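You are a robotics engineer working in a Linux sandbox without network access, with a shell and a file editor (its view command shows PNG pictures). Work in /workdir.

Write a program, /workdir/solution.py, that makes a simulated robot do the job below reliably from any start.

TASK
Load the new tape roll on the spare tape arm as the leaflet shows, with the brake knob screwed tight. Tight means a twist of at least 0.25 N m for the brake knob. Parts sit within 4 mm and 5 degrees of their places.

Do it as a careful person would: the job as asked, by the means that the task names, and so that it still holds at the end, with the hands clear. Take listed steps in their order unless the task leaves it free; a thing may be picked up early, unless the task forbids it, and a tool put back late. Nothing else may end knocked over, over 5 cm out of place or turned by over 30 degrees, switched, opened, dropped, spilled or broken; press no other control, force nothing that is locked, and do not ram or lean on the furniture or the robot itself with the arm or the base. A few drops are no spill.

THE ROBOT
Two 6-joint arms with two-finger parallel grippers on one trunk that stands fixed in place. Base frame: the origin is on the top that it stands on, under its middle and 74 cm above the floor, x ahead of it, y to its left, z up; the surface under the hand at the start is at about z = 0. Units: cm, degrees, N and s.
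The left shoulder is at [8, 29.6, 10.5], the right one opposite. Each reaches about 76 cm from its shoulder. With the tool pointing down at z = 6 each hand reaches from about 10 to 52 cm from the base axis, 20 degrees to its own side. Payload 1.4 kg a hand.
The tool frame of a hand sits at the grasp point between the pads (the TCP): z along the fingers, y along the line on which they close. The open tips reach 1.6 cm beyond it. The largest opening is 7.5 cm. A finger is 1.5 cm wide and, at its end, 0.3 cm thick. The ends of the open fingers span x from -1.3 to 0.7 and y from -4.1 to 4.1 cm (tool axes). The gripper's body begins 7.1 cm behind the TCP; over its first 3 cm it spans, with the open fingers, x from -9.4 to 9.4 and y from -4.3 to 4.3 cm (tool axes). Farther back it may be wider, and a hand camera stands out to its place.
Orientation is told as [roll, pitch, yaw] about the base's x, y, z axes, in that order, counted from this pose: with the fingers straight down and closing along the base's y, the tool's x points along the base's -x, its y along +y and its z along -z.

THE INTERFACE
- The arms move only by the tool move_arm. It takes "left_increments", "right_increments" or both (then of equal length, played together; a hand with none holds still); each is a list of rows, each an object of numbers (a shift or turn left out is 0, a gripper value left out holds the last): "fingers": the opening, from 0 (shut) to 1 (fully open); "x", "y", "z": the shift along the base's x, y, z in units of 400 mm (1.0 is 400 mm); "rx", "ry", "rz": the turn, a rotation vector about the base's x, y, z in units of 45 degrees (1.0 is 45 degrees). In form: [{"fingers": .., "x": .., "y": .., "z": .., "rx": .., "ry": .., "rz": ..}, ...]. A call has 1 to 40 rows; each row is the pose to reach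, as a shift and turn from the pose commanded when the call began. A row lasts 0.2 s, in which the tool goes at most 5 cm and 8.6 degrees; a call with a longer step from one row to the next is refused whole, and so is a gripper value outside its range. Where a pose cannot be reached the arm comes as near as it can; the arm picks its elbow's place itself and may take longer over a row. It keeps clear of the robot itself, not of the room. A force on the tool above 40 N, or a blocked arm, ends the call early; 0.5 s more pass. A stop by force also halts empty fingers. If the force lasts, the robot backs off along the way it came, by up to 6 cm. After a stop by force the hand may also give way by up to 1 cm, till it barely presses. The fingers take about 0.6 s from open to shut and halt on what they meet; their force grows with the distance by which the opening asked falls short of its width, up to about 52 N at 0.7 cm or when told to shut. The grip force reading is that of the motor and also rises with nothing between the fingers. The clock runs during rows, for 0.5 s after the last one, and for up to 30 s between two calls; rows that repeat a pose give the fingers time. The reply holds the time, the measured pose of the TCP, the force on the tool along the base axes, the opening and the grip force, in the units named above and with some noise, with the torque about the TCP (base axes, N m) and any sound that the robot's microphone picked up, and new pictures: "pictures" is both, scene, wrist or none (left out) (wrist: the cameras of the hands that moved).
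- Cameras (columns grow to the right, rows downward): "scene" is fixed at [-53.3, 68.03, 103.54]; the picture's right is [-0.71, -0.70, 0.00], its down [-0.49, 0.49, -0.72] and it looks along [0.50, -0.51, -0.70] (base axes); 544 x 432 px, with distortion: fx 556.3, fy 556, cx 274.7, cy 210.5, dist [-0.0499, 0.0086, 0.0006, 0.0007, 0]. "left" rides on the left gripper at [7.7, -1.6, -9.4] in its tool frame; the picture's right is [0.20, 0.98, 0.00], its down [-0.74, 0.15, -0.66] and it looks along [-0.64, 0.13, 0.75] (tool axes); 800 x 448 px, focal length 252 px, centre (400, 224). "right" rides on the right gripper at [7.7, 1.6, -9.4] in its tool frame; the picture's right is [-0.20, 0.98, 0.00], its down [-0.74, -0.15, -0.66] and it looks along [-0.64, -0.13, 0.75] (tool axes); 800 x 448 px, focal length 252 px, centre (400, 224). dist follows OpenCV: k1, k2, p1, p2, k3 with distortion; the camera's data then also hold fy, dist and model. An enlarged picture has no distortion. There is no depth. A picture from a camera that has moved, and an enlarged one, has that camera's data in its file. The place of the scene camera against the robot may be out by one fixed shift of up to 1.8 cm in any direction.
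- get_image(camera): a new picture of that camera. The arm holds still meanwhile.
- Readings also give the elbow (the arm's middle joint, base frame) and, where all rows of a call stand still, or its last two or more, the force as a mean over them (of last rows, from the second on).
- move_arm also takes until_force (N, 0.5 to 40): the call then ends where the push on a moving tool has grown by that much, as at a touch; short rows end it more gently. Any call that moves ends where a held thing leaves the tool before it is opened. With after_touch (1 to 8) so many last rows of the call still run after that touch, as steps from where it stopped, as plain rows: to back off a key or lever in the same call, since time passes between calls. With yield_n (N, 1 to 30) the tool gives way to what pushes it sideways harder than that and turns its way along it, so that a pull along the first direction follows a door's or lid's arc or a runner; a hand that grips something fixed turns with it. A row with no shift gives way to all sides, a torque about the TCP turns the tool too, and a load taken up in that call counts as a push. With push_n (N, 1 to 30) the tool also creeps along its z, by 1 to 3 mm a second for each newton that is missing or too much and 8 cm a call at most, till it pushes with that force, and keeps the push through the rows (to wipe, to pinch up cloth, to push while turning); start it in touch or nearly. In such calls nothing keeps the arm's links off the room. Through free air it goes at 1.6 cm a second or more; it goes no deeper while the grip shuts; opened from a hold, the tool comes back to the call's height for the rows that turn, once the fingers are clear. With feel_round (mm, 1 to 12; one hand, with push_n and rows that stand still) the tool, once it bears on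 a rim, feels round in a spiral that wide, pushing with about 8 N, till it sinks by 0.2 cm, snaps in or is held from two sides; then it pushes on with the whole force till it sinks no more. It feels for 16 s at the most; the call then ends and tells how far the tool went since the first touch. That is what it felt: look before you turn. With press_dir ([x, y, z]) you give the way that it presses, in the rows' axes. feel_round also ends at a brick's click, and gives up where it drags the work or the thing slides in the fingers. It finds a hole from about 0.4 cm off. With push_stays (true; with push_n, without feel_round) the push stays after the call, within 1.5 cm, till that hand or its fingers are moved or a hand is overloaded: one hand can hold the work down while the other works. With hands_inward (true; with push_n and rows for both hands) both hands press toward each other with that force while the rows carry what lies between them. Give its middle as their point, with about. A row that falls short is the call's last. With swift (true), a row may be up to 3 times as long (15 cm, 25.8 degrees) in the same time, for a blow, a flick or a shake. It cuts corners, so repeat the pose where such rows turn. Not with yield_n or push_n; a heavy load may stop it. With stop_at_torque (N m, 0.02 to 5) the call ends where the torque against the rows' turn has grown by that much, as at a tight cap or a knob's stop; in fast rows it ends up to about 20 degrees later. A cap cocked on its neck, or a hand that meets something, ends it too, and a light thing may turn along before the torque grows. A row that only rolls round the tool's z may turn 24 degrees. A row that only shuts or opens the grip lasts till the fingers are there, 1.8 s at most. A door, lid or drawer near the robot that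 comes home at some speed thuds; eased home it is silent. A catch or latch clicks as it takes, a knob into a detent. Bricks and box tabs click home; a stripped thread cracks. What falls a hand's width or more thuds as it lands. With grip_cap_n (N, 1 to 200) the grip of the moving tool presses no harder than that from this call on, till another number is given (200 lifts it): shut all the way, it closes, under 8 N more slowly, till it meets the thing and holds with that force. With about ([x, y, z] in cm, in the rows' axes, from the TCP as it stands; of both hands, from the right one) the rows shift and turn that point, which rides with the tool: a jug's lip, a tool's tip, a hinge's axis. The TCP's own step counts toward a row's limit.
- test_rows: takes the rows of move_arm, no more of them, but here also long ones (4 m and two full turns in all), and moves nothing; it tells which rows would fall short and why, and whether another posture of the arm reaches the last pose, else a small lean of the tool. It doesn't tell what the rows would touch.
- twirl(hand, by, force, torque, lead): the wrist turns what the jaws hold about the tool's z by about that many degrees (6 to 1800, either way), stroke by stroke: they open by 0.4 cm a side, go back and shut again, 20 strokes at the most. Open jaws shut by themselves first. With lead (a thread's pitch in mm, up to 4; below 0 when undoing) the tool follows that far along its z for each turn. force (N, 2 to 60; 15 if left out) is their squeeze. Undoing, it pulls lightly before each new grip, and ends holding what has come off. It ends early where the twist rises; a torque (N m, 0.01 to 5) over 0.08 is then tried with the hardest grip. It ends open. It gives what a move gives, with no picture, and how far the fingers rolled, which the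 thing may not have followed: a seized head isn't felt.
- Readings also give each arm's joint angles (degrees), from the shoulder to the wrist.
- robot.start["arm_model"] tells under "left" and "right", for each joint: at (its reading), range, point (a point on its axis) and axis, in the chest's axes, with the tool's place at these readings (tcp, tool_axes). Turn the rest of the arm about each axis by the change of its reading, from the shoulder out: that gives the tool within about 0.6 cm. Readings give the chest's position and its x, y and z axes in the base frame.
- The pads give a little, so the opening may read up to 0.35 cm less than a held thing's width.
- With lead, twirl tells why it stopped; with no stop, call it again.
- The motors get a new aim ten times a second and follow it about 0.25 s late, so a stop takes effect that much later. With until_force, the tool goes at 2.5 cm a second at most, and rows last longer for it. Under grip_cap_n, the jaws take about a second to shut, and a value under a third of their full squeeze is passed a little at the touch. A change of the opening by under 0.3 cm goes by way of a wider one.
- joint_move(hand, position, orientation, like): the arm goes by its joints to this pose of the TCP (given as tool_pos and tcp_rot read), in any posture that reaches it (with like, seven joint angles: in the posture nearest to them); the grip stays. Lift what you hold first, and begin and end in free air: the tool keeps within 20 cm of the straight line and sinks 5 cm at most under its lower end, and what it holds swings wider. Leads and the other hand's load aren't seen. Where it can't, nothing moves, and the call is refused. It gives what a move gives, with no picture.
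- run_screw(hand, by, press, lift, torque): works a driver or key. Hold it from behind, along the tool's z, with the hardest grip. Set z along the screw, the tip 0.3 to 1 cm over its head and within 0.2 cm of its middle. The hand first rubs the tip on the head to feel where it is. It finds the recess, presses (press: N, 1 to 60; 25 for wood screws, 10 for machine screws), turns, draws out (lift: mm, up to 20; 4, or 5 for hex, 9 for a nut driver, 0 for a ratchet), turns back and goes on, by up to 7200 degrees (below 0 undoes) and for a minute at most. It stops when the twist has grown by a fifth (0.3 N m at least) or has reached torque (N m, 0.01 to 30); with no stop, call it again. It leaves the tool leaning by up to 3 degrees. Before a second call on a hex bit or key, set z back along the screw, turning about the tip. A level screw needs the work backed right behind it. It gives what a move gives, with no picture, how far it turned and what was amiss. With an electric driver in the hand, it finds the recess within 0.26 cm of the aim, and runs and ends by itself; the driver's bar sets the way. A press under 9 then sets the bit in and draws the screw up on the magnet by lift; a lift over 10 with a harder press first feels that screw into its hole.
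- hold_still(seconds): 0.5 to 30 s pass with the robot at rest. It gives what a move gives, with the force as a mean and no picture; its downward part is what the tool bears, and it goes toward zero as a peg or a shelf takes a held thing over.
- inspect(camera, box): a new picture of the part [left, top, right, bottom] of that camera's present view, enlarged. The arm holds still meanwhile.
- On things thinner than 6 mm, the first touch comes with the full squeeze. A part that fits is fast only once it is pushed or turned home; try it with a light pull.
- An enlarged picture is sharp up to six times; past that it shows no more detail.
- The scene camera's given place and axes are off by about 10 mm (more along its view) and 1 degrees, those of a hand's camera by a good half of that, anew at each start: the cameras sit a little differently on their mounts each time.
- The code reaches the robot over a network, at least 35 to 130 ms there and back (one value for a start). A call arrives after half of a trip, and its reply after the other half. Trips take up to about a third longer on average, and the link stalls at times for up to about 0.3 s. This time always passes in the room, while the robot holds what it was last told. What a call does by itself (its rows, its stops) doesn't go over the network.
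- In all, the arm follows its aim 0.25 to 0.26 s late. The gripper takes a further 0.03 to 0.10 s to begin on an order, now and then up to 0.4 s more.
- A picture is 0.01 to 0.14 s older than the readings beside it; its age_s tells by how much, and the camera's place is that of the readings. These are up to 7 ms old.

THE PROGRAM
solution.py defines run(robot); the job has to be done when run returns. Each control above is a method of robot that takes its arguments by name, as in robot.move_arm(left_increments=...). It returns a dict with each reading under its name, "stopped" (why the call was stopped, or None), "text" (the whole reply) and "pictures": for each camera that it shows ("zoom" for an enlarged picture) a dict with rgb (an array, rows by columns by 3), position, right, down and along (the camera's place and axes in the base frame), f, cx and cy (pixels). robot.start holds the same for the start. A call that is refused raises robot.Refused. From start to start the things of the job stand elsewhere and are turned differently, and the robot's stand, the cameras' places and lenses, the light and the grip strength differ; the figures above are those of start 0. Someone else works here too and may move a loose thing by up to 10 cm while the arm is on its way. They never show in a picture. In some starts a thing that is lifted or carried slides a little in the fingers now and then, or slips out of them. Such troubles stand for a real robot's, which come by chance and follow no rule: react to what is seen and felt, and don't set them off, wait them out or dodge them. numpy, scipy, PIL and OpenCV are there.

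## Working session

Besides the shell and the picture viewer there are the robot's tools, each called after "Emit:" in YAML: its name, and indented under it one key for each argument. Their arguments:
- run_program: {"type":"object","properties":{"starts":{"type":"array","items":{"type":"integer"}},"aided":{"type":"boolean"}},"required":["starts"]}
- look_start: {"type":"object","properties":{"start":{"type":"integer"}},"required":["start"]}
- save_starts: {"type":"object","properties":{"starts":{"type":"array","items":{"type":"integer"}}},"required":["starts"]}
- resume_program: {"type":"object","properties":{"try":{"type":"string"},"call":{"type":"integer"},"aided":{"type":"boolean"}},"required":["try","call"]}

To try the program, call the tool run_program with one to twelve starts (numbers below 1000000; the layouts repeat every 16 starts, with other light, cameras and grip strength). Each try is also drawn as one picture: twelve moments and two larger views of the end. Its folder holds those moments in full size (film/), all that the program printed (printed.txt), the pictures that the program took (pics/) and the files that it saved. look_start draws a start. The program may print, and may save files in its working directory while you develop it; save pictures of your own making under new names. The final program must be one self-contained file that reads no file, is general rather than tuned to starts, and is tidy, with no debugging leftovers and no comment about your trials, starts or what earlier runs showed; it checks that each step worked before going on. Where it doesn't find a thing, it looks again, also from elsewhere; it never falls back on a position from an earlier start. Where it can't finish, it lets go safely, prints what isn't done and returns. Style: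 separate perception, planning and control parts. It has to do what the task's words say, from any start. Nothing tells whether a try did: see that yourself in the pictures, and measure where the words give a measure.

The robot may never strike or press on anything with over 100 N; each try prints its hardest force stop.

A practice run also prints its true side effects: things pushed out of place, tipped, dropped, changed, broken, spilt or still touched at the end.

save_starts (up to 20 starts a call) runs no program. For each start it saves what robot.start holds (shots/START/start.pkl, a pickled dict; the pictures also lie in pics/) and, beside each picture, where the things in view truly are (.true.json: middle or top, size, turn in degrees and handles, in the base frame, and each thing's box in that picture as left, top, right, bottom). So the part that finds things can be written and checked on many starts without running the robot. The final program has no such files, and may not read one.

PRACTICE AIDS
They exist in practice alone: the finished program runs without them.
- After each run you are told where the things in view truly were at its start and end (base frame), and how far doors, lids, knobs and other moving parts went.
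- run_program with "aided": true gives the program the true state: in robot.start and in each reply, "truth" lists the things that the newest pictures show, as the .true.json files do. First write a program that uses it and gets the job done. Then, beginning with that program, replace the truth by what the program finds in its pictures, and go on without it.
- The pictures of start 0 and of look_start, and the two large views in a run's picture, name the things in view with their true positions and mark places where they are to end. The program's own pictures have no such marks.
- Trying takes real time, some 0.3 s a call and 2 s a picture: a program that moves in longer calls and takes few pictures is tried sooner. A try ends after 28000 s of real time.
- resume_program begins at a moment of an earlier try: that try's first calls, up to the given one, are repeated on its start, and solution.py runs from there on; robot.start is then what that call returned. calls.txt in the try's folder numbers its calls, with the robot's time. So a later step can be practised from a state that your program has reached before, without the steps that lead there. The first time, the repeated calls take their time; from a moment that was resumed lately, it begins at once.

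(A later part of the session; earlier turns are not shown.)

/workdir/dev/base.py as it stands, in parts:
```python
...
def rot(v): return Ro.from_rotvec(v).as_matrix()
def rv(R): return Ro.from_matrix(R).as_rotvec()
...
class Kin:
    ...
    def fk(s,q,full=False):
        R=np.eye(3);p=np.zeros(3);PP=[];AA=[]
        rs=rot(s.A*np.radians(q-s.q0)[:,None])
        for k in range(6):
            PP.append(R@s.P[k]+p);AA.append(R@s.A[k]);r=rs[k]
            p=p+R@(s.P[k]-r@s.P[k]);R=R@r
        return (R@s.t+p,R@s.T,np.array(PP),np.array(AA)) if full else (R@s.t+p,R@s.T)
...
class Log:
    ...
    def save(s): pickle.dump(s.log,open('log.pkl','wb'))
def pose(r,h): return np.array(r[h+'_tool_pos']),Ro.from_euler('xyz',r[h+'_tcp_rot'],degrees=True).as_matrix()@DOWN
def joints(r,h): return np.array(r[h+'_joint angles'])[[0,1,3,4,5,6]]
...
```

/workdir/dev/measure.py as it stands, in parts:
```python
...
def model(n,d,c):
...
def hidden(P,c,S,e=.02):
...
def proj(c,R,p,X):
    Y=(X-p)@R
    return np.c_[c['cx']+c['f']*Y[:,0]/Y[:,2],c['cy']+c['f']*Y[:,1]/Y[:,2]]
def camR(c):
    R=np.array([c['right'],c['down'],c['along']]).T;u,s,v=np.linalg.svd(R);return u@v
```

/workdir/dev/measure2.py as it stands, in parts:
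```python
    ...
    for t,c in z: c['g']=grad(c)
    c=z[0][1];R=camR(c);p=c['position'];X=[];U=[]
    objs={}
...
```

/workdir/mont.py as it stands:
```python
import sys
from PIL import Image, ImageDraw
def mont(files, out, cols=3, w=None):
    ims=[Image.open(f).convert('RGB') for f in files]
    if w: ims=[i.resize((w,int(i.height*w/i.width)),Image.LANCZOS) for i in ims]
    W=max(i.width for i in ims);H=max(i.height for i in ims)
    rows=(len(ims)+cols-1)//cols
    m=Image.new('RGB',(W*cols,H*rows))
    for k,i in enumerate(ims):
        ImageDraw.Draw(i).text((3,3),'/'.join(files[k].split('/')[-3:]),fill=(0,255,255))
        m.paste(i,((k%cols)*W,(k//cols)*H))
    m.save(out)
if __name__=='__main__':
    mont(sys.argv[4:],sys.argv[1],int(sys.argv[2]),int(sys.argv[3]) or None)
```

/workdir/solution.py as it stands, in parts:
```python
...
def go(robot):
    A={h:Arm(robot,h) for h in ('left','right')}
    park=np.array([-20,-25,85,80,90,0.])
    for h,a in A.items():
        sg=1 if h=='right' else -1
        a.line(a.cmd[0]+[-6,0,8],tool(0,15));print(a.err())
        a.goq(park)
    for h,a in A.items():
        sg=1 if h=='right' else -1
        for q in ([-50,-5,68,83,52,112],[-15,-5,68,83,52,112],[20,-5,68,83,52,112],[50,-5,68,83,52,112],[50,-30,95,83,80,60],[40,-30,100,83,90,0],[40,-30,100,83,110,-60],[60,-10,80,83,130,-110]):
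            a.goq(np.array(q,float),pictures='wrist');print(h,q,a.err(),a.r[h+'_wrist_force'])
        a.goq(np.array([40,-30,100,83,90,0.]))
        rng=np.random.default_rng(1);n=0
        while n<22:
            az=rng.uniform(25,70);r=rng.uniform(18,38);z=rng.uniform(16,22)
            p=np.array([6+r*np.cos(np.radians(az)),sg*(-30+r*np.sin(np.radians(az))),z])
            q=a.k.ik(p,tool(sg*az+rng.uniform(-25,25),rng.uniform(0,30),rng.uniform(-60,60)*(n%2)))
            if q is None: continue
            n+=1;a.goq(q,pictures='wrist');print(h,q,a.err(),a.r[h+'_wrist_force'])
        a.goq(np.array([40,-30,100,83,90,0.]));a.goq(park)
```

View /workdir/tmp/a.png

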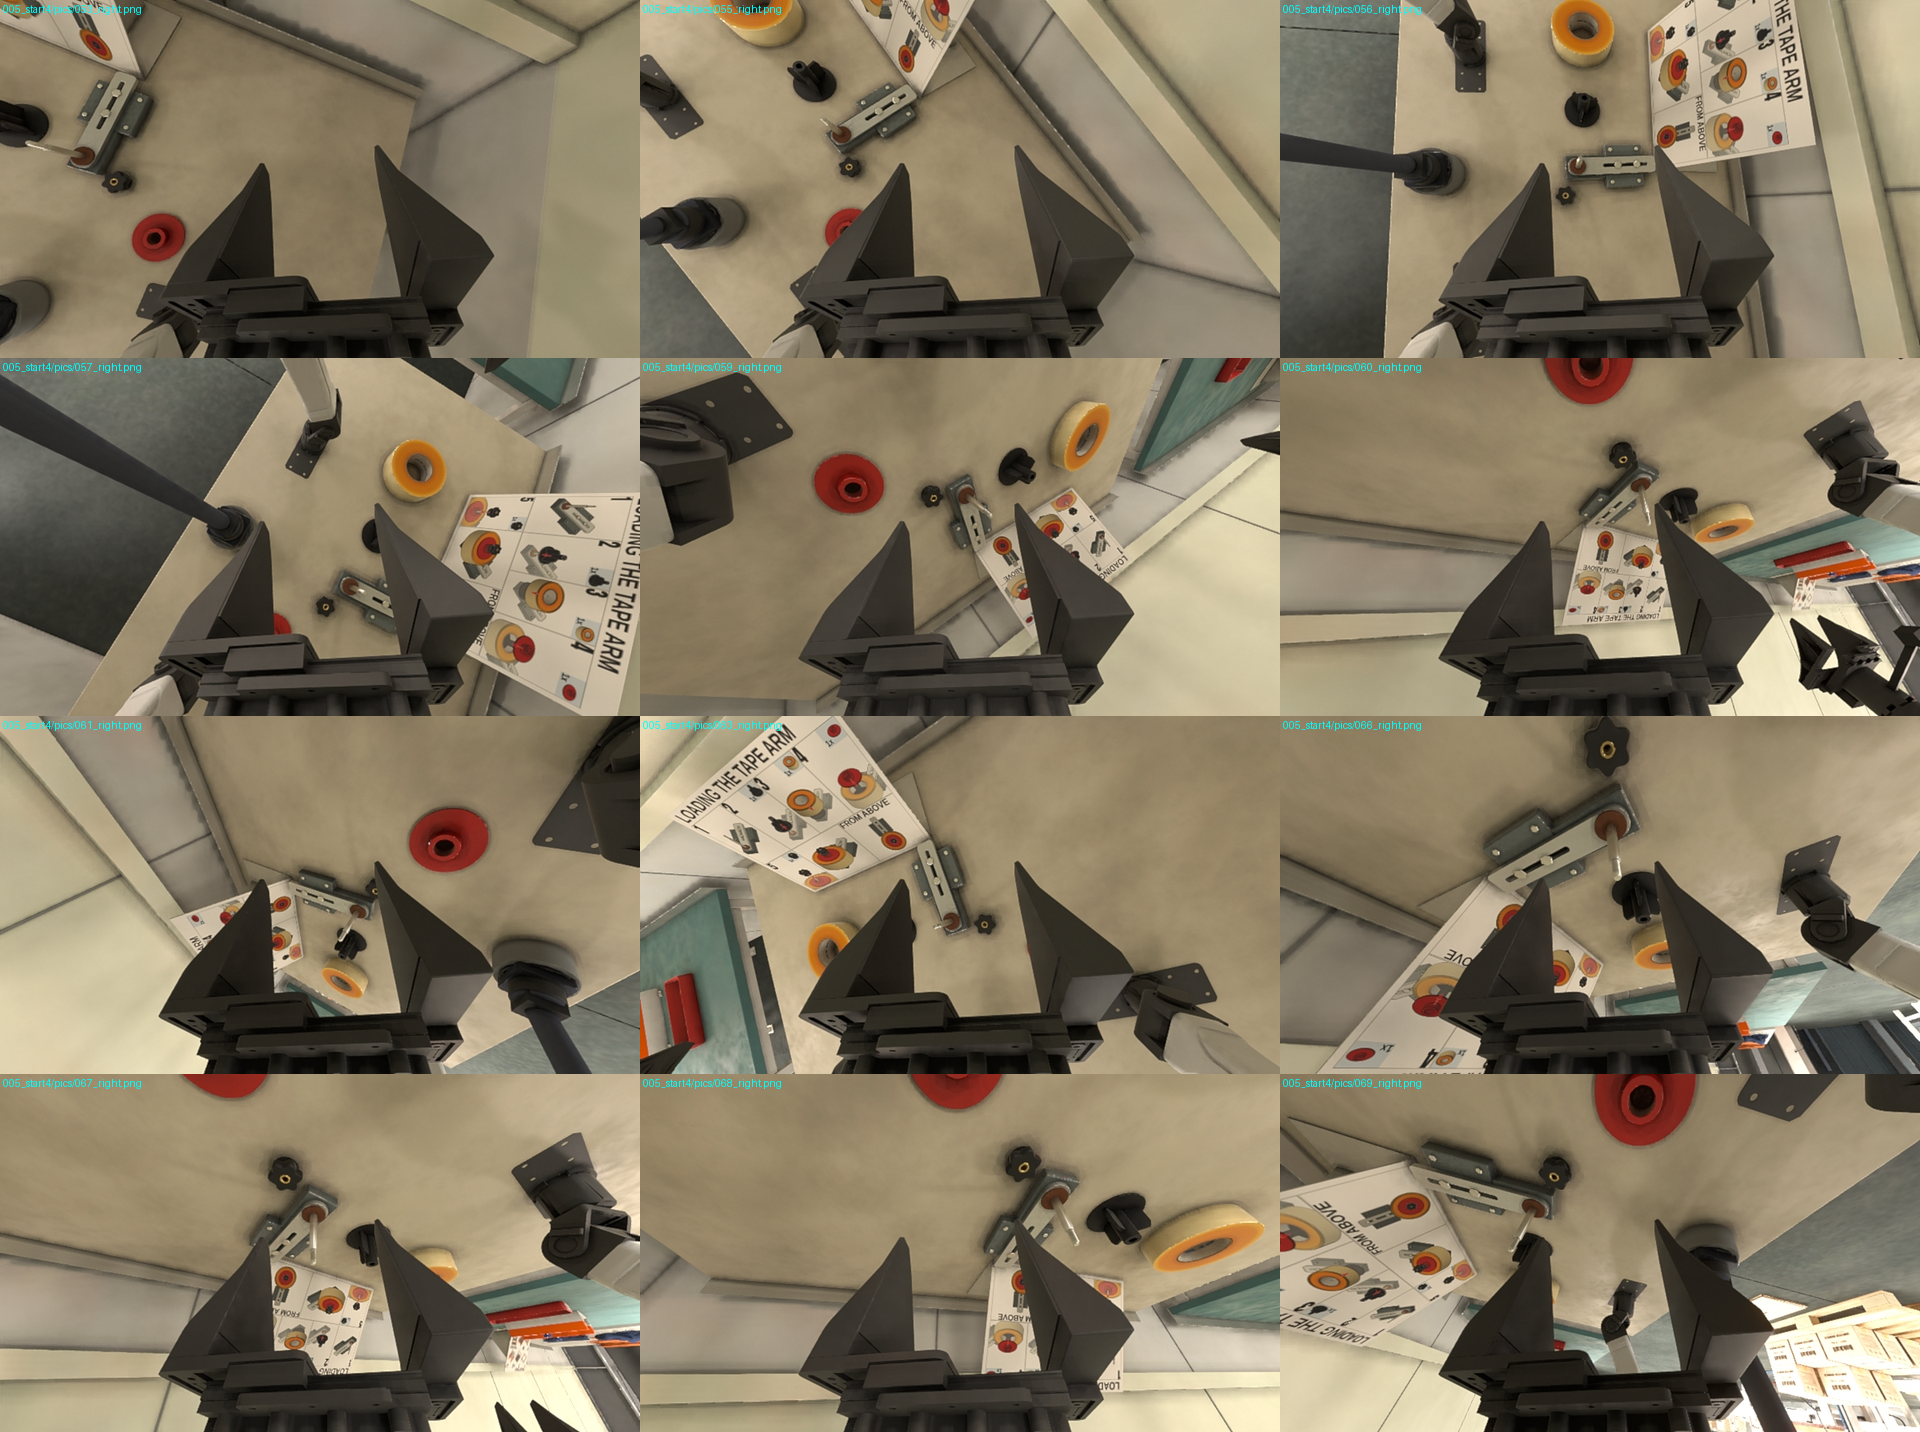

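```bash
cd /workdir; cat > dev/errmodel.py <<'EOF'
import sys
from base import *
import cv2
from scipy.ndimage import map_coordinates
import measure as M
from measure import proj,camR,hidden
from PIL import Image
D=M.D;D.update(hf_r=4.8,hf_h=.3,ht_r=1.3,hb_r=.64,df_r=5.2,db_r=2.1,dh_r=1.37,ro_r=8.05,rc_r=3.8,k_r=2.0,k_a=-.28,ki_r=.7,w_h=3.3,b_h=3.0,s_h=9.9,t_h=12.3,bar_l=20,blk_h=2.2,n_w=3.0,n_f=2.8,p_w=5.5,p_0=8,p_1=17.5)
def search(g,uv,n,L):
    s=np.arange(-L-1,L+1.01,.5)
    q=uv[:,None]+n[:,None]*s[None,:,None]
    pr=np.stack([map_coordinates(g[...,k],[q[...,1]-.5,q[...,0]-.5],order=1,mode='nearest') for k in range(3)],-1)
    d=np.linalg.norm(pr[:,2:]-pr[:,:-2],axis=2);s=s[1:-1]
    pk=(d[:,1:-1]>=d[:,2:])&(d[:,1:-1]>d[:,:-2])
    sc=pk*np.minimum(d[:,1:-1],50)*np.exp(-.5*(s[1:-1]/L*1.5)**2);j=sc.argmax(1)+1;i=np.arange(len(j))
    a,b,c=d[i,j-1],d[i,j],d[i,j+1]
    return s[j]+.5*np.clip(.5*(a-c)/(a-2*b+c-1e-9),-.5,.5),(b>5)&pk[i,j-1]
run=sys.argv[1];log=pickle.load(open(f'../runs/{run}/log.pkl','rb'));start=log[0][2]
objs={t['name'].split()[-1]:(np.r_[t['centre'][:2],0],rot([0,0,np.radians(t['yaw'])])) for t in start['truth'] if t['name']!='leaflet'};objs['arm']=(np.array([31.,float(sys.argv[2]),0]),np.eye(3))
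out=[]
for h in ('left','right'):
  shots=[r for n,k,r in log[1:] if h in r['pictures']]
  med=np.median([r['pictures'][h]['rgb'].mean(2) for r in shots],0);mask=cv2.dilate(cv2.morphologyEx((med<70).astype(np.uint8),cv2.MORPH_OPEN,np.ones((3,3))),np.ones((9,9)))
  for si,r in enumerate(shots):
    c=r['pictures'][h];R0=camR(c);p0=c['position'];R,p=R0,p0
    img=cv2.GaussianBlur(c['rgb'].astype(np.float32),(0,0),.6)
    def samples(R,p):
        PP=[];TT=[];V=[];N=[]
        for n,(o,Q) in objs.items():
            P,T,S=M.model(n,D,Q.T@(p-o));PP.append(P@Q.T+o);TT.append(T@Q.T);N+=[n]*len(P)
        P=np.vstack(PP);T=np.vstack(TT);v=np.ones(len(P),bool)
        for n,(o,Q) in objs.items():
            v&=~hidden((P-o)@Q,Q.T@(p-o),M.model(n,D,Q.T@(p-o))[2])
        v&=(P-p)@R[:,2]>3;P=P[v];T=T[v];N=np.array(N)[v]
        uv=proj(c,R,p,P);t2=proj(c,R,p,P+T*.01)-uv;nn=t2[:,::-1]*[1,-1];nn/=np.linalg.norm(nn,axis=1)[:,None]
        return P,uv,nn,N
    def free(uv):
        q=uv.astype(int);m=(q>=2).all(1)&(q<[798,446]).all(1);q[~m]=0;return m&(mask[q[:,1],q[:,0]]==0)
    P,uv,nn,N=samples(R,p);P=P[::2];nn=nn[::2]
    g=cv2.GaussianBlur(np.log(img+20)*50,(0,0),2.0);gx=cv2.Sobel(g,-1,1,0);gy=cv2.Sobel(g,-1,0,1);cands=[]
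    rng=np.random.default_rng(0)
    def sc(x):
        uv=proj(c,rot(x[:3])@R0,p0+x[3:],P);m=free(uv);q=uv[m].astype(int)
        a=gx[q[:,1],q[:,0]];b=gy[q[:,1],q[:,0]]
        return (np.minimum(np.linalg.norm(a*nn[m,:1]+b*nn[m,1:],axis=1),80)-np.minimum(np.linalg.norm(a*nn[m,1:]-b*nn[m,:1],axis=1),80)).sum()
    S=np.array([.05]*3+[.8]*3);X=rng.normal(size=(1200,6))*S
    prev=[o for o in out if o[0]==h]
    for o in prev: 
        Rt=pose(r,h)[1];Ro_=pose(o[1],h)[1];X=np.r_[X,[np.r_[Rt@Ro_.T@rv(o[2]@o[4].T),Rt@Ro_.T@(o[3]-o[5])]]]
    for it in range(6):
        f=np.array([sc(x) for x in X]);E=X[np.argsort(-f)[:15]];X=np.r_[E,np.repeat(E,25,0)+rng.normal(size=(375,6))*S*.35*.65**it]
    x=E[0];R=rot(x[:3])@R0;p=p0+x[3:]
    for L in (6,4,3,2,2,1.5,1.5):
        P,uv,nn,N=samples(R,p);s,ok=search(img,uv,nn,L);v=free(uv);m=ok&v;q=(uv+nn*s[:,None])[m]
        f=lambda x:np.r_[((proj(c,rot(x[:3])@R,p+x[3:],P[m])-q)*nn[m]).sum(1)/(L/3),(p+x[3:]-p0)/2]
        z=least_squares(f,np.zeros(6),loss='cauchy',x_scale=[.01]*3+[.3]*3);R=rot(z.x[:3])@R;p=p+z.x[3:]
    cov=np.linalg.inv(z.jac.T@z.jac)*9
    Rt=pose(r,h)[1]
    print(h,si,joints(r,h),'dw',np.degrees(rv(R@R0.T)),'dp',p-p0,'tool',np.degrees(Rt.T@rv(R@R0.T)),m.sum(),round(m.sum()/v.sum(),2),round(np.median(abs(s[m])),2),np.degrees(np.sqrt(np.diag(cov)[:3].max())).round(2))
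    out.append((h,r,R,p,R0,p0,cov,m.sum()/v.sum()))
    im=cv2.resize(c['rgb'],None,fx=2,fy=2,interpolation=cv2.INTER_CUBIC)
    for q,o in zip(uv[v],ok[v]): cv2.circle(im,tuple((q*2*8-4).astype(int)),8,(0,255,0) if o else (255,0,255),-1,cv2.LINE_AA,3)
    Image.fromarray(im).save(f'../tmp/em_{run}_{h}{si}.png')
pickle.dump(out,open(f'../tmp/em_{run}.pkl','wb'))
EOF
cd dev; export OMP_NUM_THREADS=1 OPENBLAS_NUM_THREADS=1; time (python3 errmodel.py 005_start4 0 > ../tmp/e4.txt & python3 errmodel.py 005_start15 0 > ../tmp/e15.txt; wait); cat ../tmp/e4.txt
```

```text
left 0 [-49.9  -5.1  67.9  83.   52.5 111.4] dw [ 1.187 -1.468  1.167] dp [-1.337  1.073  0.12 ] tool [2.162 0.46  0.205] 516 0.9 0.36 0.3
left 1 [-15.4  -5.   68.9  82.8  51.4 111.7] dw [ 1.445 -2.255  1.561] dp [-0.995  0.016  0.628] tool [ 2.923 -0.471  0.919] 872 0.96 0.34 0.23
left 2 [ 19.7  -4.8  67.7  83.4  51.6 111.7] dw [ 0.379 -2.422  1.61 ] dp [-0.727 -0.539  0.492] tool [ 2.658 -0.954  0.793] 789 0.97 0.33 0.38
left 3 [ 49.8  -5.1  67.9  83.7  51.6 111.5] dw [-0.876 -2.075  1.525] dp [-0.915 -0.717  0.393] tool [ 2.496 -0.832  0.69 ] 624 0.96 0.29 0.49
left 4 [ 49.9 -29.6  94.4  82.4  79.4  60.2] dw [-2.134 -3.209  2.169] dp [-1.126 -1.17  -0.091] tool [ 2.32  -3.726 -0.541] 754 0.94 0.41 0.35
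left 5 [ 40.  -29.7  99.6  82.4  89.4   0.3] dw [-2.228 -4.267  1.603] dp [-0.982 -1.051 -0.561] tool [-1.64  -4.719 -0.884] 859 0.91 0.4 0.17
left 6 [ 39.9 -30.1 100.1  82.4 109.3 -59.6] dw [-3.155 -3.689  0.956] dp [-0.95  -0.177 -0.083] tool [-3.903 -1.83  -2.428] 370 0.93 0.39 0.38
left 7 [  59.9  -10.2   80.5   82.6  129.7 -109.4] dw [-3.606 -2.891  0.864] dp [-1.749 -0.004  0.467] tool [-2.711  2.026 -3.264] 817 0.92 0.33 0.27
left 8 [46.9 23.9 64.2 83.9 93.1 20.7] dw [-1.428 -3.982  1.501] dp [-0.748 -1.032 -0.798] tool [-0.682 -4.205 -1.414] 537 0.87 0.46 0.23
left 9 [ 59.2  -9.4  97.7  72.2  80.5 -19.5] dw [-2.617 -3.52   1.669] dp [-1.163 -0.993 -0.607] tool [-3.409 -3.208 -0.328] 564 0.86 0.39 0.16
left 10 [ 34.4  -9.3  95.   80.4  86.7 -11. ] dw [-1.214 -4.504  1.335] dp [-0.939 -0.941 -0.642] tool [-2.639 -4.016 -0.67 ] 744 0.92 0.39 0.2
left 11 [ 39.  -23.6 106.6  79.   91.   54.1] dw [-1.256 -4.326  1.735] dp [-0.682 -0.866 -0.526] tool [ 2.063 -4.199 -1.19 ] 558 0.88 0.36 0.25
left 12 [ 25.9  -3.5  93.4  73.   83.1 -21.3] dw [-0.506 -4.502  1.612] dp [-0.835 -0.775 -0.306] tool [-3.38  -3.373 -0.569] 678 0.91 0.41 0.17
left 13 [ 46.3 -11.   94.5  80.7  88.4  25.4] dw [-1.724 -4.173  1.724] dp [-0.941 -1.142 -0.719] tool [-0.222 -4.712 -1.051] 868 0.92 0.39 0.19
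left 14 [ 38.  -25.7 104.9  76.6  99.5  20.5] dw [-1.776 -4.874  1.523] dp [-0.842 -0.98  -0.687] tool [-0.297 -5.177 -1.53 ] 728 0.89 0.44 0.22
left 15 [ 46.8 -29.1 109.7  76.   98.8  -6.9] dw [-2.457 -4.231  1.721] dp [-0.972 -1.051 -0.615] tool [-2.494 -4.207 -1.729] 765 0.91 0.41 0.22
left 16 [ 63.8  -8.3  96.1  74.7  82.1 -23.1] dw [-2.947 -3.379  1.614] dp [-1.178 -0.972 -0.746] tool [-3.628 -3.058 -0.441] 525 0.87 0.39 0.25
left 17 [ 65.3   5.9  82.4  69.6  85.9 -42.8] dw [-4.116 -3.684  1.474] dp [-1.64  -0.486 -0.919] tool [-5.124 -2.509 -0.378] 315 0.87 0.33 0.45
left 18 [ 58.4  -8.4  97.9  82.4  86.8 -23. ] dw [-2.524 -3.856  1.226] dp [-1.468 -1.082 -0.716] tool [-3.597 -3.051 -0.706] 586 0.89 0.39 0.19
left 19 [31.8  0.  91.5 70.1 93.9  3.5] dw [-1.025 -4.406  1.298] dp [-0.657 -0.945 -0.562] tool [-1.525 -4.325 -1.059] 542 0.86 0.5 0.19
left 20 [63.7  4.2 80.4 78.7 88.3 -7.1] dw [-2.575 -3.182  1.806] dp [-1.176 -1.228 -0.612] tool [-2.605 -3.457 -1.13 ] 527 0.87 0.37 0.25
left 21 [65.8 -4.5 96.6 80.6 87.3  6.2] dw [-2.306 -2.712  1.604] dp [-0.915 -1.279 -0.572] tool [-1.359 -3.443 -1.241] 431 0.85 0.41 0.33
left 22 [ 56.3 -20.4 107.2  73.8  88.1  -3.6] dw [-2.382 -3.711  1.737] dp [-1.409 -1.285 -0.605] tool [-2.498 -3.921 -0.921] 637 0.88 0.44 0.26
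left 23 [ 53.5  15.9  66.7  83.4  89.  -19.9] dw [-2.258 -3.688  1.32 ] dp [-1.188 -1.125 -0.597] tool [-3.15  -3.139 -0.817] 525 0.89 0.36 0.27
left 24 [30.6 -8.4 99.6 80.1 89.1 -9.4] dw [-0.886 -5.011  1.249] dp [-0.96  -0.786 -0.827] tool [-2.71  -4.396 -0.887] 793 0.94 0.38 0.16
left 25 [63.3  3.6 83.1 76.1 91.9 57.1] dw [-2.063 -3.6    1.754] dp [-1.152 -1.321 -0.617] tool [ 1.402 -4.134 -1.112] 807 0.92 0.39 0.23
left 26 [56.   5.7 88.  78.5 90.3 -0.4] dw [-2.173 -3.761  1.252] dp [-1.122 -1.145 -0.78 ] tool [-2.09  -3.881 -1.001] 606 0.85 0.4 0.25
left 27 [ 53.4   9.5  82.   74.2  94.3 -23.2] dw [-2.843 -3.776  1.072] dp [-1.149 -0.936 -0.875] tool [-3.191 -3.494 -1.048] 494 0.83 0.39 0.3
left 28 [66.3  5.3 86.6 84.1 91.5 15.3] dw [-2.354 -3.273  1.575] dp [-1.135 -1.321 -0.869] tool [-1.184 -3.877 -1.517] 514 0.89 0.4 0.4
left 29 [ 25.7  -8.8 101.3  76.5  91.8  65.5] dw [ 0.105 -4.027  1.584] dp [-0.333 -0.813 -0.205] tool [ 2.344 -3.392 -1.317] 363 0.96 0.35 0.32
right 0 [-49.8  -5.1  68.   83.   52.5 111.5] dw [ 1.513 -0.252  3.208] dp [-0.171 -0.015  0.296] tool [ 2.88   1.84  -0.982] 616 0.94 0.33 0.24
right 1 [-15.   -5.3  68.4  82.6  52.1 112.6] dw [0.355 0.107 2.766] dp [-0.544  0.034  0.53 ] tool [ 2.035  1.126 -1.543] 682 0.94 0.37 0.29
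right 2 [ 20.   -5.3  68.6  82.4  52.1 112.5] dw [-0.607  0.727  2.709] dp [-0.027 -0.08   0.201] tool [ 2.504  0.327 -1.362] 783 0.97 0.37 0.41
right 3 [ 49.9  -5.   68.   83.1  52.2 112. ] dw [-1.004  0.729  2.836] dp [ 0.468 -0.463 -0.228] tool [ 2.837  0.479 -1.14 ] 625 0.96 0.39 0.59
right 4 [ 50.  -29.6  94.6  83.4  79.4  60.4] dw [-2.562  0.826  3.043] dp [-0.557 -0.776 -0.014] tool [ 2.266  2.133 -2.611] 892 0.92 0.37 0.37
right 5 [ 39.8 -29.8  99.8  83.4  89.4   0.1] dw [-2.223  1.313  2.604] dp [-0.367 -0.827  0.28 ] tool [-0.387  2.463 -2.689] 800 0.95 0.48 0.29
right 6 [ 40.  -29.8  99.7  83.6 109.9 -59.4] dw [-2.246  1.349  2.514] dp [-0.044 -0.521  0.245] tool [-1.417  0.425 -3.316] 868 0.97 0.42 0.25
right 7 [  59.7  -10.2   80.7   82.8  129.5 -109.9] dw [-3.447  1.254  2.712] dp [ 0.179  0.339 -0.315] tool [-0.778 -0.957 -4.391] 504 0.93 0.45 0.5
right 8 [ 48.6  23.6  64.2  83.2  86.9 -21.1] dw [-1.713  1.453  2.167] dp [ 0.518 -0.849  0.208] tool [-1.122  2.094 -2.023] 528 0.85 0.44 0.24
right 9 [64.7 -9.3 98.  71.5 99.3 19.3] dw [-3.519  1.022  2.336] dp [ 0.031 -1.064  0.185] tool [ 0.819  3.085 -2.949] 500 0.91 0.43 0.32
right 10 [34.3 -9.3 94.  80.7 92.9 10.7] dw [-1.751  2.284  2.529] dp [-0.244 -0.665  0.613] tool [ 0.04   2.784 -2.631] 731 0.93 0.48 0.24
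right 11 [ 57.4 -23.6 106.7  79.   88.8 -54.1] dw [-1.108  0.737  2.557] dp [ 0.494 -1.119 -0.097] tool [-1.596  0.155 -2.396] 531 0.9 0.39 0.36
right 12 [28.1 -3.5 93.6 72.8 97.  21.3] dw [-1.587  3.298  2.516] dp [-0.146 -0.295  0.607] tool [ 0.393  3.434 -2.789] 371 0.82 0.57 0.2
right 13 [ 57.  -10.2  93.9  80.8  91.7 -25.2] dw [-2.571  0.859  2.219] dp [ 0.234 -0.842  0.501] tool [-1.03   2.34  -2.395] 758 0.94 0.48 0.25
right 14 [ 30.  -25.8 104.7  77.   81.  -20.1] dw [-1.431  0.982  2.688] dp [-0.142 -0.82   0.163] tool [-1.068  1.715 -2.481] 542 0.92 0.45 0.27
right 15 [ 27.5 -28.9 109.4  76.2  81.1   6.3] dw [-1.509  1.298  2.785] dp [-0.348 -0.723  0.282] tool [-0.165  2.298 -2.532] 832 0.94 0.46 0.23
right 16 [66.5 -8.  96.3 73.9 97.9 23.6] dw [-3.464  0.936  2.441] dp [ 0.048 -1.065  0.189] tool [ 1.036  3.008 -2.951] 519 0.89 0.38 0.36
right 17 [59.3  5.6 82.8 69.3 94.1 43. ] dw [-3.377  1.199  2.816] dp [-0.159 -1.036 -0.018] tool [ 1.94   2.706 -3.113] 729 0.92 0.44 0.32
right 18 [53.6 -7.9 98.1 82.  93.2 22.2] dw [-2.475  2.198  2.538] dp [ 0.134 -0.74   0.625] tool [ 0.603  3.165 -2.649] 652 0.9 0.4 0.31
right 19 [28.2  0.  91.2 70.5 86.  -3.7] dw [-1.771  1.806  2.559] dp [-0.207 -0.738  0.74 ] tool [-0.299  2.595 -2.475] 690 0.92 0.51 0.21
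right 20 [64.   4.7 79.5 79.2 91.8  7.5] dw [-2.862  0.693  2.457] dp [ 0.2   -1.113  0.14 ] tool [ 0.268  2.782 -2.626] 562 0.88 0.36 0.31
right 21 [73.  -4.6 96.7 80.7 92.9 -6.5] dw [-3.014  0.723  2.229] dp [ 0.375 -0.816  0.442] tool [-0.428  2.948 -2.389] 653 0.94 0.46 0.28
right 22 [ 56.6 -21.  108.   73.7  91.6   3.4] dw [-2.699  1.094  2.855] dp [ 0.14  -1.096  0.389] tool [-0.24   2.793 -2.962] 630 0.94 0.4 0.3
right 23 [49.9 15.9 67.5 82.4 91.2 20.3] dw [-2.383  1.559  2.766] dp [-0.062 -0.929  0.254] tool [ 0.636  2.717 -2.824] 699 0.92 0.42 0.29
right 24 [30.  -8.5 99.5 80.4 91.4  9.3] dw [-1.117  2.442  2.582] dp [-0.155 -0.592  0.673] tool [-0.211  2.679 -2.58 ] 751 0.94 0.47 0.23
right 25 [ 73.7   4.6  81.4  76.7  88.  -57. ] dw [-2.386 -0.112  2.272] dp [ 0.621 -0.806 -0.061] tool [-1.929  1.332 -2.318] 416 0.96 0.46 0.29
right 26 [56.1  5.8 87.9 78.8 89.8 -0.2] dw [-2.16   1.723  2.521] dp [ 0.318 -0.864  0.557] tool [-0.562  2.762 -2.459] 556 0.91 0.37 0.3
right 27 [42.6  9.7 81.8 74.4 85.5 23.3] dw [-1.957  1.72   2.754] dp [-0.125 -0.882  0.367] tool [ 0.74   2.731 -2.523] 706 0.89 0.51 0.26
right 28 [ 70.    5.1  87.   84.   88.7 -15.3] dw [-2.355  1.066  2.174] dp [ 0.627 -0.798  0.438] tool [-1.019  2.446 -2.095] 477 0.86 0.45 0.36
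right 29 [ 41.4  -8.6 101.7  76.1  88.6 -65.8] dw [-1.087  1.1    2.757] dp [ 0.375 -0.541  0.195] tool [-1.646  0.264 -2.686] 742 0.96 0.4 0.18
/workdir/dev/measure.py:17: RuntimeWarning: invalid value encountered in arccos
  a0=np.arctan2(c[1],c[0]);d=np.arccos(r/np.hypot(c[0],c[1]))
/workdir/dev/measure.py:17: RuntimeWarning: invalid value encountered in arccos
  a0=np.arctan2(c[1],c[0]);d=np.arccos(r/np.hypot(c[0],c[1]))

real	2m17.913s
user	3m31.027s
sys	0m50.191s
```

```bash
cd /workdir; cat > dev/errfit.py <<'EOF'
from base import *
import sys
for run in sys.argv[1:]:
  out=pickle.load(open(f'../tmp/em_{run}.pkl','rb'));log=pickle.load(open(f'../runs/{run}/log.pkl','rb'));start=log[0][2]
  for h in ('left','right'):
    k=Kin(start,h);O=[o for o in out if o[0]==h and o[7]>.8]
    rows=[];prev=None
    for _,r,R,p,R0,p0,cov,_ in O:
        q=joints(r,h);t,T,P,A=k.fk(q,True)
        J=np.r_[A.T,np.cross(A,p0-P).T]*np.pi/180
        Mt=np.block([[T*np.pi/180,0*T],[0*T,T]])
        B=np.r_[np.eye(3)[:,:2],np.cross(np.eye(3)[:2],p0-[6,P[0][1],0]).T]*np.pi/180
        ms=[(1.4,(P[1]+P[2])/2,2),(1.0,(P[2]+P[3])/2,3),(.45,(P[3]+P[4])/2,4),(.4,P[5],5),(.75,t+T@[-3,0,-9],6)]
        tau=np.array([sum(np.cross(c-P[j],[0,0,-9.81*m])@A[j]/100 for m,c,l in ms if l>j) for j in range(6)])
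        sg=np.sign(q-prev)*(abs(q-prev)>1) if prev is not None else 0*q;prev=q
        rows.append((np.r_[rv(R@R0.T),p-p0],np.linalg.cholesky(np.linalg.inv(cov/9+np.diag([3e-4]*3+[.01]*3)**2)).T,J,Mt,B,tau,sg,q))
        #print(np.linalg.norm(t-pose(r,h)[0]), T.T@(p0-pose(r,h)[0]))
    for name,fn,sig in (('off+mount',lambda J,Mt,B,tau,sg,q:np.c_[J,Mt],[3]*6+[1]*3+[.5]*3),
        ('+flex',lambda J,Mt,B,tau,sg,q:np.c_[J,Mt,(J*tau)[:,1:]],[3]*6+[1]*3+[.5]*3+[.3,.3,1,1,1]),
        ('+flex+dir',lambda J,Mt,B,tau,sg,q:np.c_[J,Mt,(J*tau)[:,1:],J*sg],[3]*6+[1]*3+[.5]*3+[.3,.3,1,1,1]+[1]*6),
        ('+flex+dir+sign',lambda J,Mt,B,tau,sg,q:np.c_[J,Mt,(J*tau)[:,1:],J*sg,(J*np.tanh(tau/.05))[:,1:]],[3]*6+[1]*3+[.5]*3+[.3,.3,1,1,1]+[1]*6+[1]*5),
        ('+base+gain',lambda J,Mt,B,tau,sg,q:np.c_[J,Mt,(J*tau)[:,1:],J*sg,(J*np.tanh(tau/.05))[:,1:],B,J*np.radians(q-[0,0,90,80,90,0])],[3]*6+[1]*3+[.5]*3+[.3,.3,1,1,1]+[1]*6+[1]*5+[1]*8)):
        H=np.vstack([r[1]@fn(*r[2:]) for r in rows]);y=np.concatenate([r[1]@r[0] for r in rows]);w=np.ones(len(y));sig=np.array(sig)
        for it in range(8):
            x=np.linalg.solve(H.T@(H*w[:,None])/4+np.diag(sig**-2.),H.T@(w*y)/4);e=y-H@x;w=1/(1+(e/4)**2)
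        E=np.array([r[0]-fn(*r[2:])@x for r in rows]);E[:,:3]*=57.3
        print(run,h,name,'chi',np.sqrt(np.mean(e**2)).round(2),'rms',E.std(0));print('    ',x[:6],x[6:12],x[12:17],x[17:23],x[23:28],x[28:])
    if 0:
      for r,e in zip(rows,E): print(r[-1],r[-2],r[-3],np.linalg.solve(r[2],e/[57.3,57.3,57.3,1,1,1]))
EOF
cd dev; python3 errfit.py 005_start4 005_start15
```

```text
005_start4 left off+mount chi 15.47 rms [0.38 0.51 0.23 0.44 0.4  0.21]
     [ 1.62 -0.82  1.7  -3.88  1.37  2.33] [-0.54 -0.99 -0.08  0.36 -0.37 -0.22] [] [] [] []
005_start4 left +flex chi 14.95 rms [0.46 0.47 0.27 0.42 0.52 0.27]
     [ 1.45 -2.89 -1.7  -2.17  1.3   2.48] [-0.76 -0.46  0.1  -0.12 -0.55  0.81] [ 0.19  0.41  0.48  1.88 -1.72] [] [] []
005_start4 left +flex+dir chi 14.16 rms [0.49 0.54 0.25 0.4  0.54 0.25]
     [ 1.59 -3.06 -2.97 -2.49  1.6   2.63] [-0.64 -0.45  0.09 -0.05 -0.52  0.67] [ 0.25  0.65  0.83  1.66 -1.38] [-0.02 -0.02  0.17 -0.1  -0.17  0.15] [] []
005_start4 left +flex+dir+sign chi 14.56 rms [0.55 0.58 0.37 0.42 0.56 0.3 ]
     [ 1.28 -2.99 -2.13 -2.12  1.12  2.44] [-1.06 -0.29  0.2  -0.12 -0.61  0.95] [ 0.24  0.47  0.61  3.73 -0.18] [-0.03  0.06  0.16 -0.14 -0.14  0.12] [-0.33 -0.24  0.19 -0.33 -0.44] []
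005_start4 left +base+gain chi 10.69 rms [0.39 0.47 0.28 0.22 0.25 0.3 ]
     [ 0.03 -1.01  3.49 -3.28  0.39  1.82] [-0.26 -0.72 -0.18  0.07 -0.15 -0.05] [ 0.07 -0.36 -0.09  0.66 -0.07] [-0.17 -0.12 -0.19 -0.14  0.04 -0.15] [-0.11  0.39 -0.33 -0.21 -0.45] [ 0.59 -1.77  0.68  1.66  1.52  2.44  0.01 -0.08]
005_start4 right off+mount chi 10.05 rms [0.32 0.27 0.21 0.2  0.2  0.19]
     [-1.17  1.   -0.99  2.41 -1.56 -3.05] [ 0.94  0.24 -0.63  0.31  0.12 -0.15] [] [] [] []
005_start4 right +flex chi 10.23 rms [0.35 0.28 0.2  0.18 0.19 0.19]
     [-1.16  0.67 -0.59  2.03 -1.51 -2.99] [ 0.94  0.47 -0.7   0.26  0.14 -0.13] [ 0.02 -0.05  0.54  0.44  1.08] [] [] []
005_start4 right +flex+dir chi 9.28 rms [0.3  0.28 0.16 0.19 0.21 0.19]
     [-1.36  0.53 -1.12  1.96 -1.8  -3.08] [ 1.08  0.17 -0.72  0.25  0.16 -0.24] [ 0.07  0.11  0.31 -0.37 -0.32] [-0.18 -0.04  0.12  0.04 -0.07 -0.06] [] []
005_start4 right +flex+dir+sign chi 9.35 rms [0.3  0.29 0.15 0.18 0.21 0.19]
     [-1.34  0.43 -1.66  2.39 -1.75 -3.09] [ 1.08  0.22 -0.73  0.21  0.16 -0.22] [0.07 0.25 0.38 0.32 0.3 ] [-0.13 -0.04  0.09  0.07 -0.09 -0.06] [ 0.05 -0.18 -0.45 -0.23 -0.08] []
005_start4 right +base+gain chi 8.47 rms [0.28 0.29 0.14 0.2  0.2  0.17]
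     [-1.36  1.04 -1.33  2.74 -1.93 -3.19] [ 0.97  0.21 -0.71  0.29  0.12 -0.15] [-0.02  0.11  0.35 -0.35  0.14] [-0.08  0.02  0.2   0.14 -0.05 -0.03] [ 0.12 -0.15 -0.58 -0.11  0.34] [-0.19 -0.28 -0.19  0.56 -0.4  -1.52 -0.5   0.19]
005_start15 left off+mount chi 21.13 rms [0.43 0.57 0.24 0.67 0.42 0.27]
     [ 1.7  -1.36  2.07 -4.37 -0.93  0.13] [ 0.2  -0.3   0.26  0.51  0.   -0.52] [] [] [] []
005_start15 left +flex chi 20.08 rms [0.43 0.45 0.3  0.57 0.53 0.38]
     [ 1.43 -3.65  0.5  -4.25 -1.32  0.06] [-0.09  0.49  0.4   0.   -0.11 -0.18] [ 0.19  0.37  0.64  1.98 -1.6 ] [] [] []
005_start15 left +flex+dir chi 20.03 rms [0.56 0.54 0.33 0.58 0.57 0.36]
     [ 1.5  -4.06  0.17 -4.29 -1.04  0.23] [-0.1   0.52  0.46  0.02 -0.15 -0.23] [ 0.29  0.42  0.87  1.47 -1.43] [ 0.01 -0.13  0.13 -0.07 -0.3   0.11] [] []
005_start15 left +flex+dir+sign chi 19.86 rms [0.56 0.57 0.31 0.57 0.58 0.37]
     [ 1.58 -3.96  1.   -4.29 -0.9   0.31] [ 0.01  0.65  0.48 -0.05 -0.14 -0.29] [ 0.31  0.31  0.97  1.92 -0.31] [ 0.03 -0.09  0.16 -0.05 -0.37  0.12] [-0.44  0.11 -0.36 -0.17 -0.26] []
005_start15 left +base+gain chi 16.7 rms [0.43 0.46 0.31 0.17 0.3  0.33]
     [-0.22 -1.58  4.76 -3.06 -2.6  -0.84] [ 0.4  -0.31  0.02  0.49  0.43 -0.07] [ 0.19 -0.74  0.08 -0.95  0.08] [-0.16 -0.17 -0.18 -0.22  0.   -0.15] [-0.18  0.53 -0.35 -0.2   0.09] [ 0.98 -2.24  0.69  1.21  1.98  2.77 -1.8   0.03]
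005_start15 right off+mount chi 9.78 rms [0.32 0.31 0.21 0.35 0.36 0.23]
     [ 0.69 -0.82  2.27 -3.16 -0.87  0.92] [ 0.23  0.08 -0.34  0.01  0.16 -1.31] [] [] [] []
005_start15 right +flex chi 8.53 rms [0.42 0.34 0.22 0.25 0.46 0.26]
     [ 0.56 -2.68  1.22 -2.33 -0.97  0.89] [ 0.43  0.64 -0.46 -0.25  0.26 -0.77] [0.19 0.09 0.43 1.84 0.72] [] [] []
005_start15 right +flex+dir chi 8.36 rms [0.42 0.34 0.23 0.25 0.46 0.27]
     [ 0.51 -2.62  1.43 -2.34 -1.02  0.87] [ 0.45  0.63 -0.48 -0.28  0.28 -0.8 ] [0.17 0.07 0.41 1.8  0.25] [ 0.01  0.05  0.03  0.02 -0.1  -0.03] [] []
005_start15 right +flex+dir+sign chi 8.31 rms [0.39 0.3  0.19 0.25 0.47 0.25]
     [ 0.53 -2.22  1.02 -2.45 -0.89  0.86] [ 0.31  0.48 -0.45 -0.25  0.27 -0.76] [0.16 0.09 0.35 0.82 0.11] [-0.02  0.08  0.04  0.02 -0.13 -0.02] [-0.25  0.11  0.32  0.14  0.1 ] []
005_start15 right +base+gain chi 6.85 rms [0.25 0.22 0.19 0.13 0.25 0.18]
     [ 0.14 -0.64  3.09 -3.16 -1.19  0.76] [-0.02  0.41 -0.26 -0.26  0.01 -0.84] [ 0.06 -0.3   0.81  0.37 -0.3 ] [-0.08  0.   -0.11  0.01 -0.13 -0.05] [-0.07  0.34  0.28  0.14  0.1 ] [-0.02 -1.39  0.22  1.2   0.83 -0.04  0.12 -0.05]
```

```bash
cd /workdir; python3 mont.py tmp/a.png 2 1000 tmp/em_005_start4_left{2,5,13,24}.png tmp/em_005_start4_right{5,12}.png; python3 -c "
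import sys;sys.path.insert(0,'dev')
from base import *
from measure import camR
log=pickle.load(open('runs/005_start4/log.pkl','rb'));start=log[0][2]
for h in ('left','right'):
  k=Kin(start,h)
  for n,kw,r in log[:70:3]:
    if h in r['pictures']:
      c=r['pictures'][h];t,T=pose(r,h);a,B=k.fk(joints(r,h));print(h,a-t,np.degrees(rv(B@T.T)),T.T@(c['position']-t),(T.T@camR(c)).ravel().round(3),c['f'],c['age_s'])
"
```

```text
left [-0.016  0.005 -0.016] [0.025 0.009 0.007] [ 7.835 -1.651 -9.295] [ 0.203 -0.738 -0.643  0.979  0.154  0.133  0.001 -0.657  0.754] 251.6 0.044
left [-0.014 -0.009 -0.005] [ 0.064  0.018 -0.017] [ 7.753 -1.499 -9.346] [ 0.204 -0.738 -0.643  0.979  0.153  0.135 -0.001 -0.657  0.754] 251.6 0.03
left [-0.038  0.033 -0.004] [-0.007  0.043 -0.083] [ 7.834 -1.607 -9.338] [ 0.202 -0.74  -0.642  0.979  0.154  0.132  0.001 -0.655  0.755] 251.6 0.052
left [ 0.02   0.005 -0.026] [0.101 0.008 0.017] [ 7.677 -1.584 -9.388] [ 0.203 -0.738 -0.643  0.979  0.153  0.133 -0.    -0.657  0.754] 251.6 0.024
left [-0.009  0.001 -0.017] [-0.    -0.025 -0.006] [ 7.745 -1.714 -9.29 ] [ 0.202 -0.738 -0.643  0.979  0.153  0.132  0.001 -0.657  0.754] 251.6 0.026
left [-0.002 -0.004 -0.024] [0.066 0.076 0.067] [ 7.769 -1.722 -9.348] [ 0.203 -0.739 -0.643  0.979  0.154  0.133  0.001 -0.656  0.755] 251.6 0.031
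left [0.011 0.006 0.026] [-0.111 -0.141  0.062] [ 7.768 -1.707 -9.335] [ 0.203 -0.738 -0.644  0.979  0.153  0.133  0.001 -0.657  0.754] 251.6 0.022
left [-0.002 -0.019  0.015] [-0.01   0.058  0.053] [ 7.72  -1.684 -9.354] [ 0.203 -0.738 -0.643  0.979  0.154  0.132  0.001 -0.657  0.754] 251.6 0.023
left [ 0.019  0.009 -0.029] [ 0.043 -0.002  0.049] [ 7.756 -1.713 -9.308] [ 0.203 -0.738 -0.643  0.979  0.154  0.133  0.001 -0.657  0.754] 251.6 0.034
left [ 0.01   0.034 -0.012] [ 0.014 -0.049  0.004] [ 7.817 -1.676 -9.325] [ 0.202 -0.739 -0.643  0.979  0.153  0.132  0.001 -0.656  0.755] 251.6 0.036
left [ 0.002 -0.026 -0.005] [-0.035 -0.043 -0.014] [ 7.732 -1.72  -9.332] [ 0.203 -0.738 -0.643  0.979  0.154  0.132  0.001 -0.657  0.754] 251.6 0.029
right [ 0.027  0.003 -0.005] [-0.015  0.007  0.002] [ 7.678  1.666 -9.41 ] [-0.203 -0.739 -0.642  0.979 -0.153 -0.134  0.001 -0.656  0.755] 251.6 0.035
right [-0.042 -0.002  0.012] [0.054 0.046 0.023] [ 7.856  1.651 -9.302] [-0.203 -0.738 -0.644  0.979 -0.153 -0.134  0.    -0.657  0.753] 251.6 0.025
right [ 0.026 -0.001  0.008] [-0.008  0.059 -0.047] [ 7.653  1.714 -9.346] [-0.205 -0.739 -0.642  0.979 -0.153 -0.135  0.002 -0.657  0.754] 251.6 0.037
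right [ 0.     0.026 -0.015] [-0.087  0.024  0.011] [ 7.805  1.504 -9.352] [-0.203 -0.739 -0.643  0.979 -0.154 -0.132 -0.001 -0.656  0.755] 251.6 0.043
right [ 0.027 -0.002 -0.007] [ 0.042  0.024 -0.032] [ 7.637  1.592 -9.364] [-0.204 -0.739 -0.642  0.979 -0.153 -0.134  0.    -0.656  0.755] 251.6 0.027
right [-0.031 -0.011 -0.006] [-0.002 -0.037  0.063] [ 7.706  1.632 -9.396] [-0.203 -0.739 -0.643  0.979 -0.152 -0.134  0.001 -0.657  0.754] 251.6 0.032
right [0.017 0.02  0.015] [ 0.028 -0.078  0.078] [ 7.664  1.626 -9.366] [-0.203 -0.739 -0.643  0.979 -0.152 -0.134  0.001 -0.656  0.754] 251.6 0.028
right [-0.035 -0.037 -0.015] [-0.069 -0.073  0.069] [ 7.692  1.626 -9.371] [-0.203 -0.739 -0.643  0.979 -0.152 -0.134  0.001 -0.657  0.754] 251.6 0.042
right [ 0.001 -0.    -0.031] [-0.075  0.012  0.04 ] [ 7.69   1.557 -9.411] [-0.203 -0.739 -0.642  0.979 -0.154 -0.133 -0.    -0.656  0.755] 251.6 0.055
right [-0.026 -0.007 -0.032] [-0.016  0.089 -0.002] [ 7.659  1.654 -9.382] [-0.204 -0.739 -0.642  0.979 -0.153 -0.134  0.001 -0.656  0.755] 251.6 0.044
right [ 0.037 -0.007 -0.013] [-0.021 -0.077 -0.006] [ 7.644  1.653 -9.365] [-0.204 -0.739 -0.643  0.979 -0.152 -0.135  0.002 -0.657  0.754] 251.6 0.031
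```

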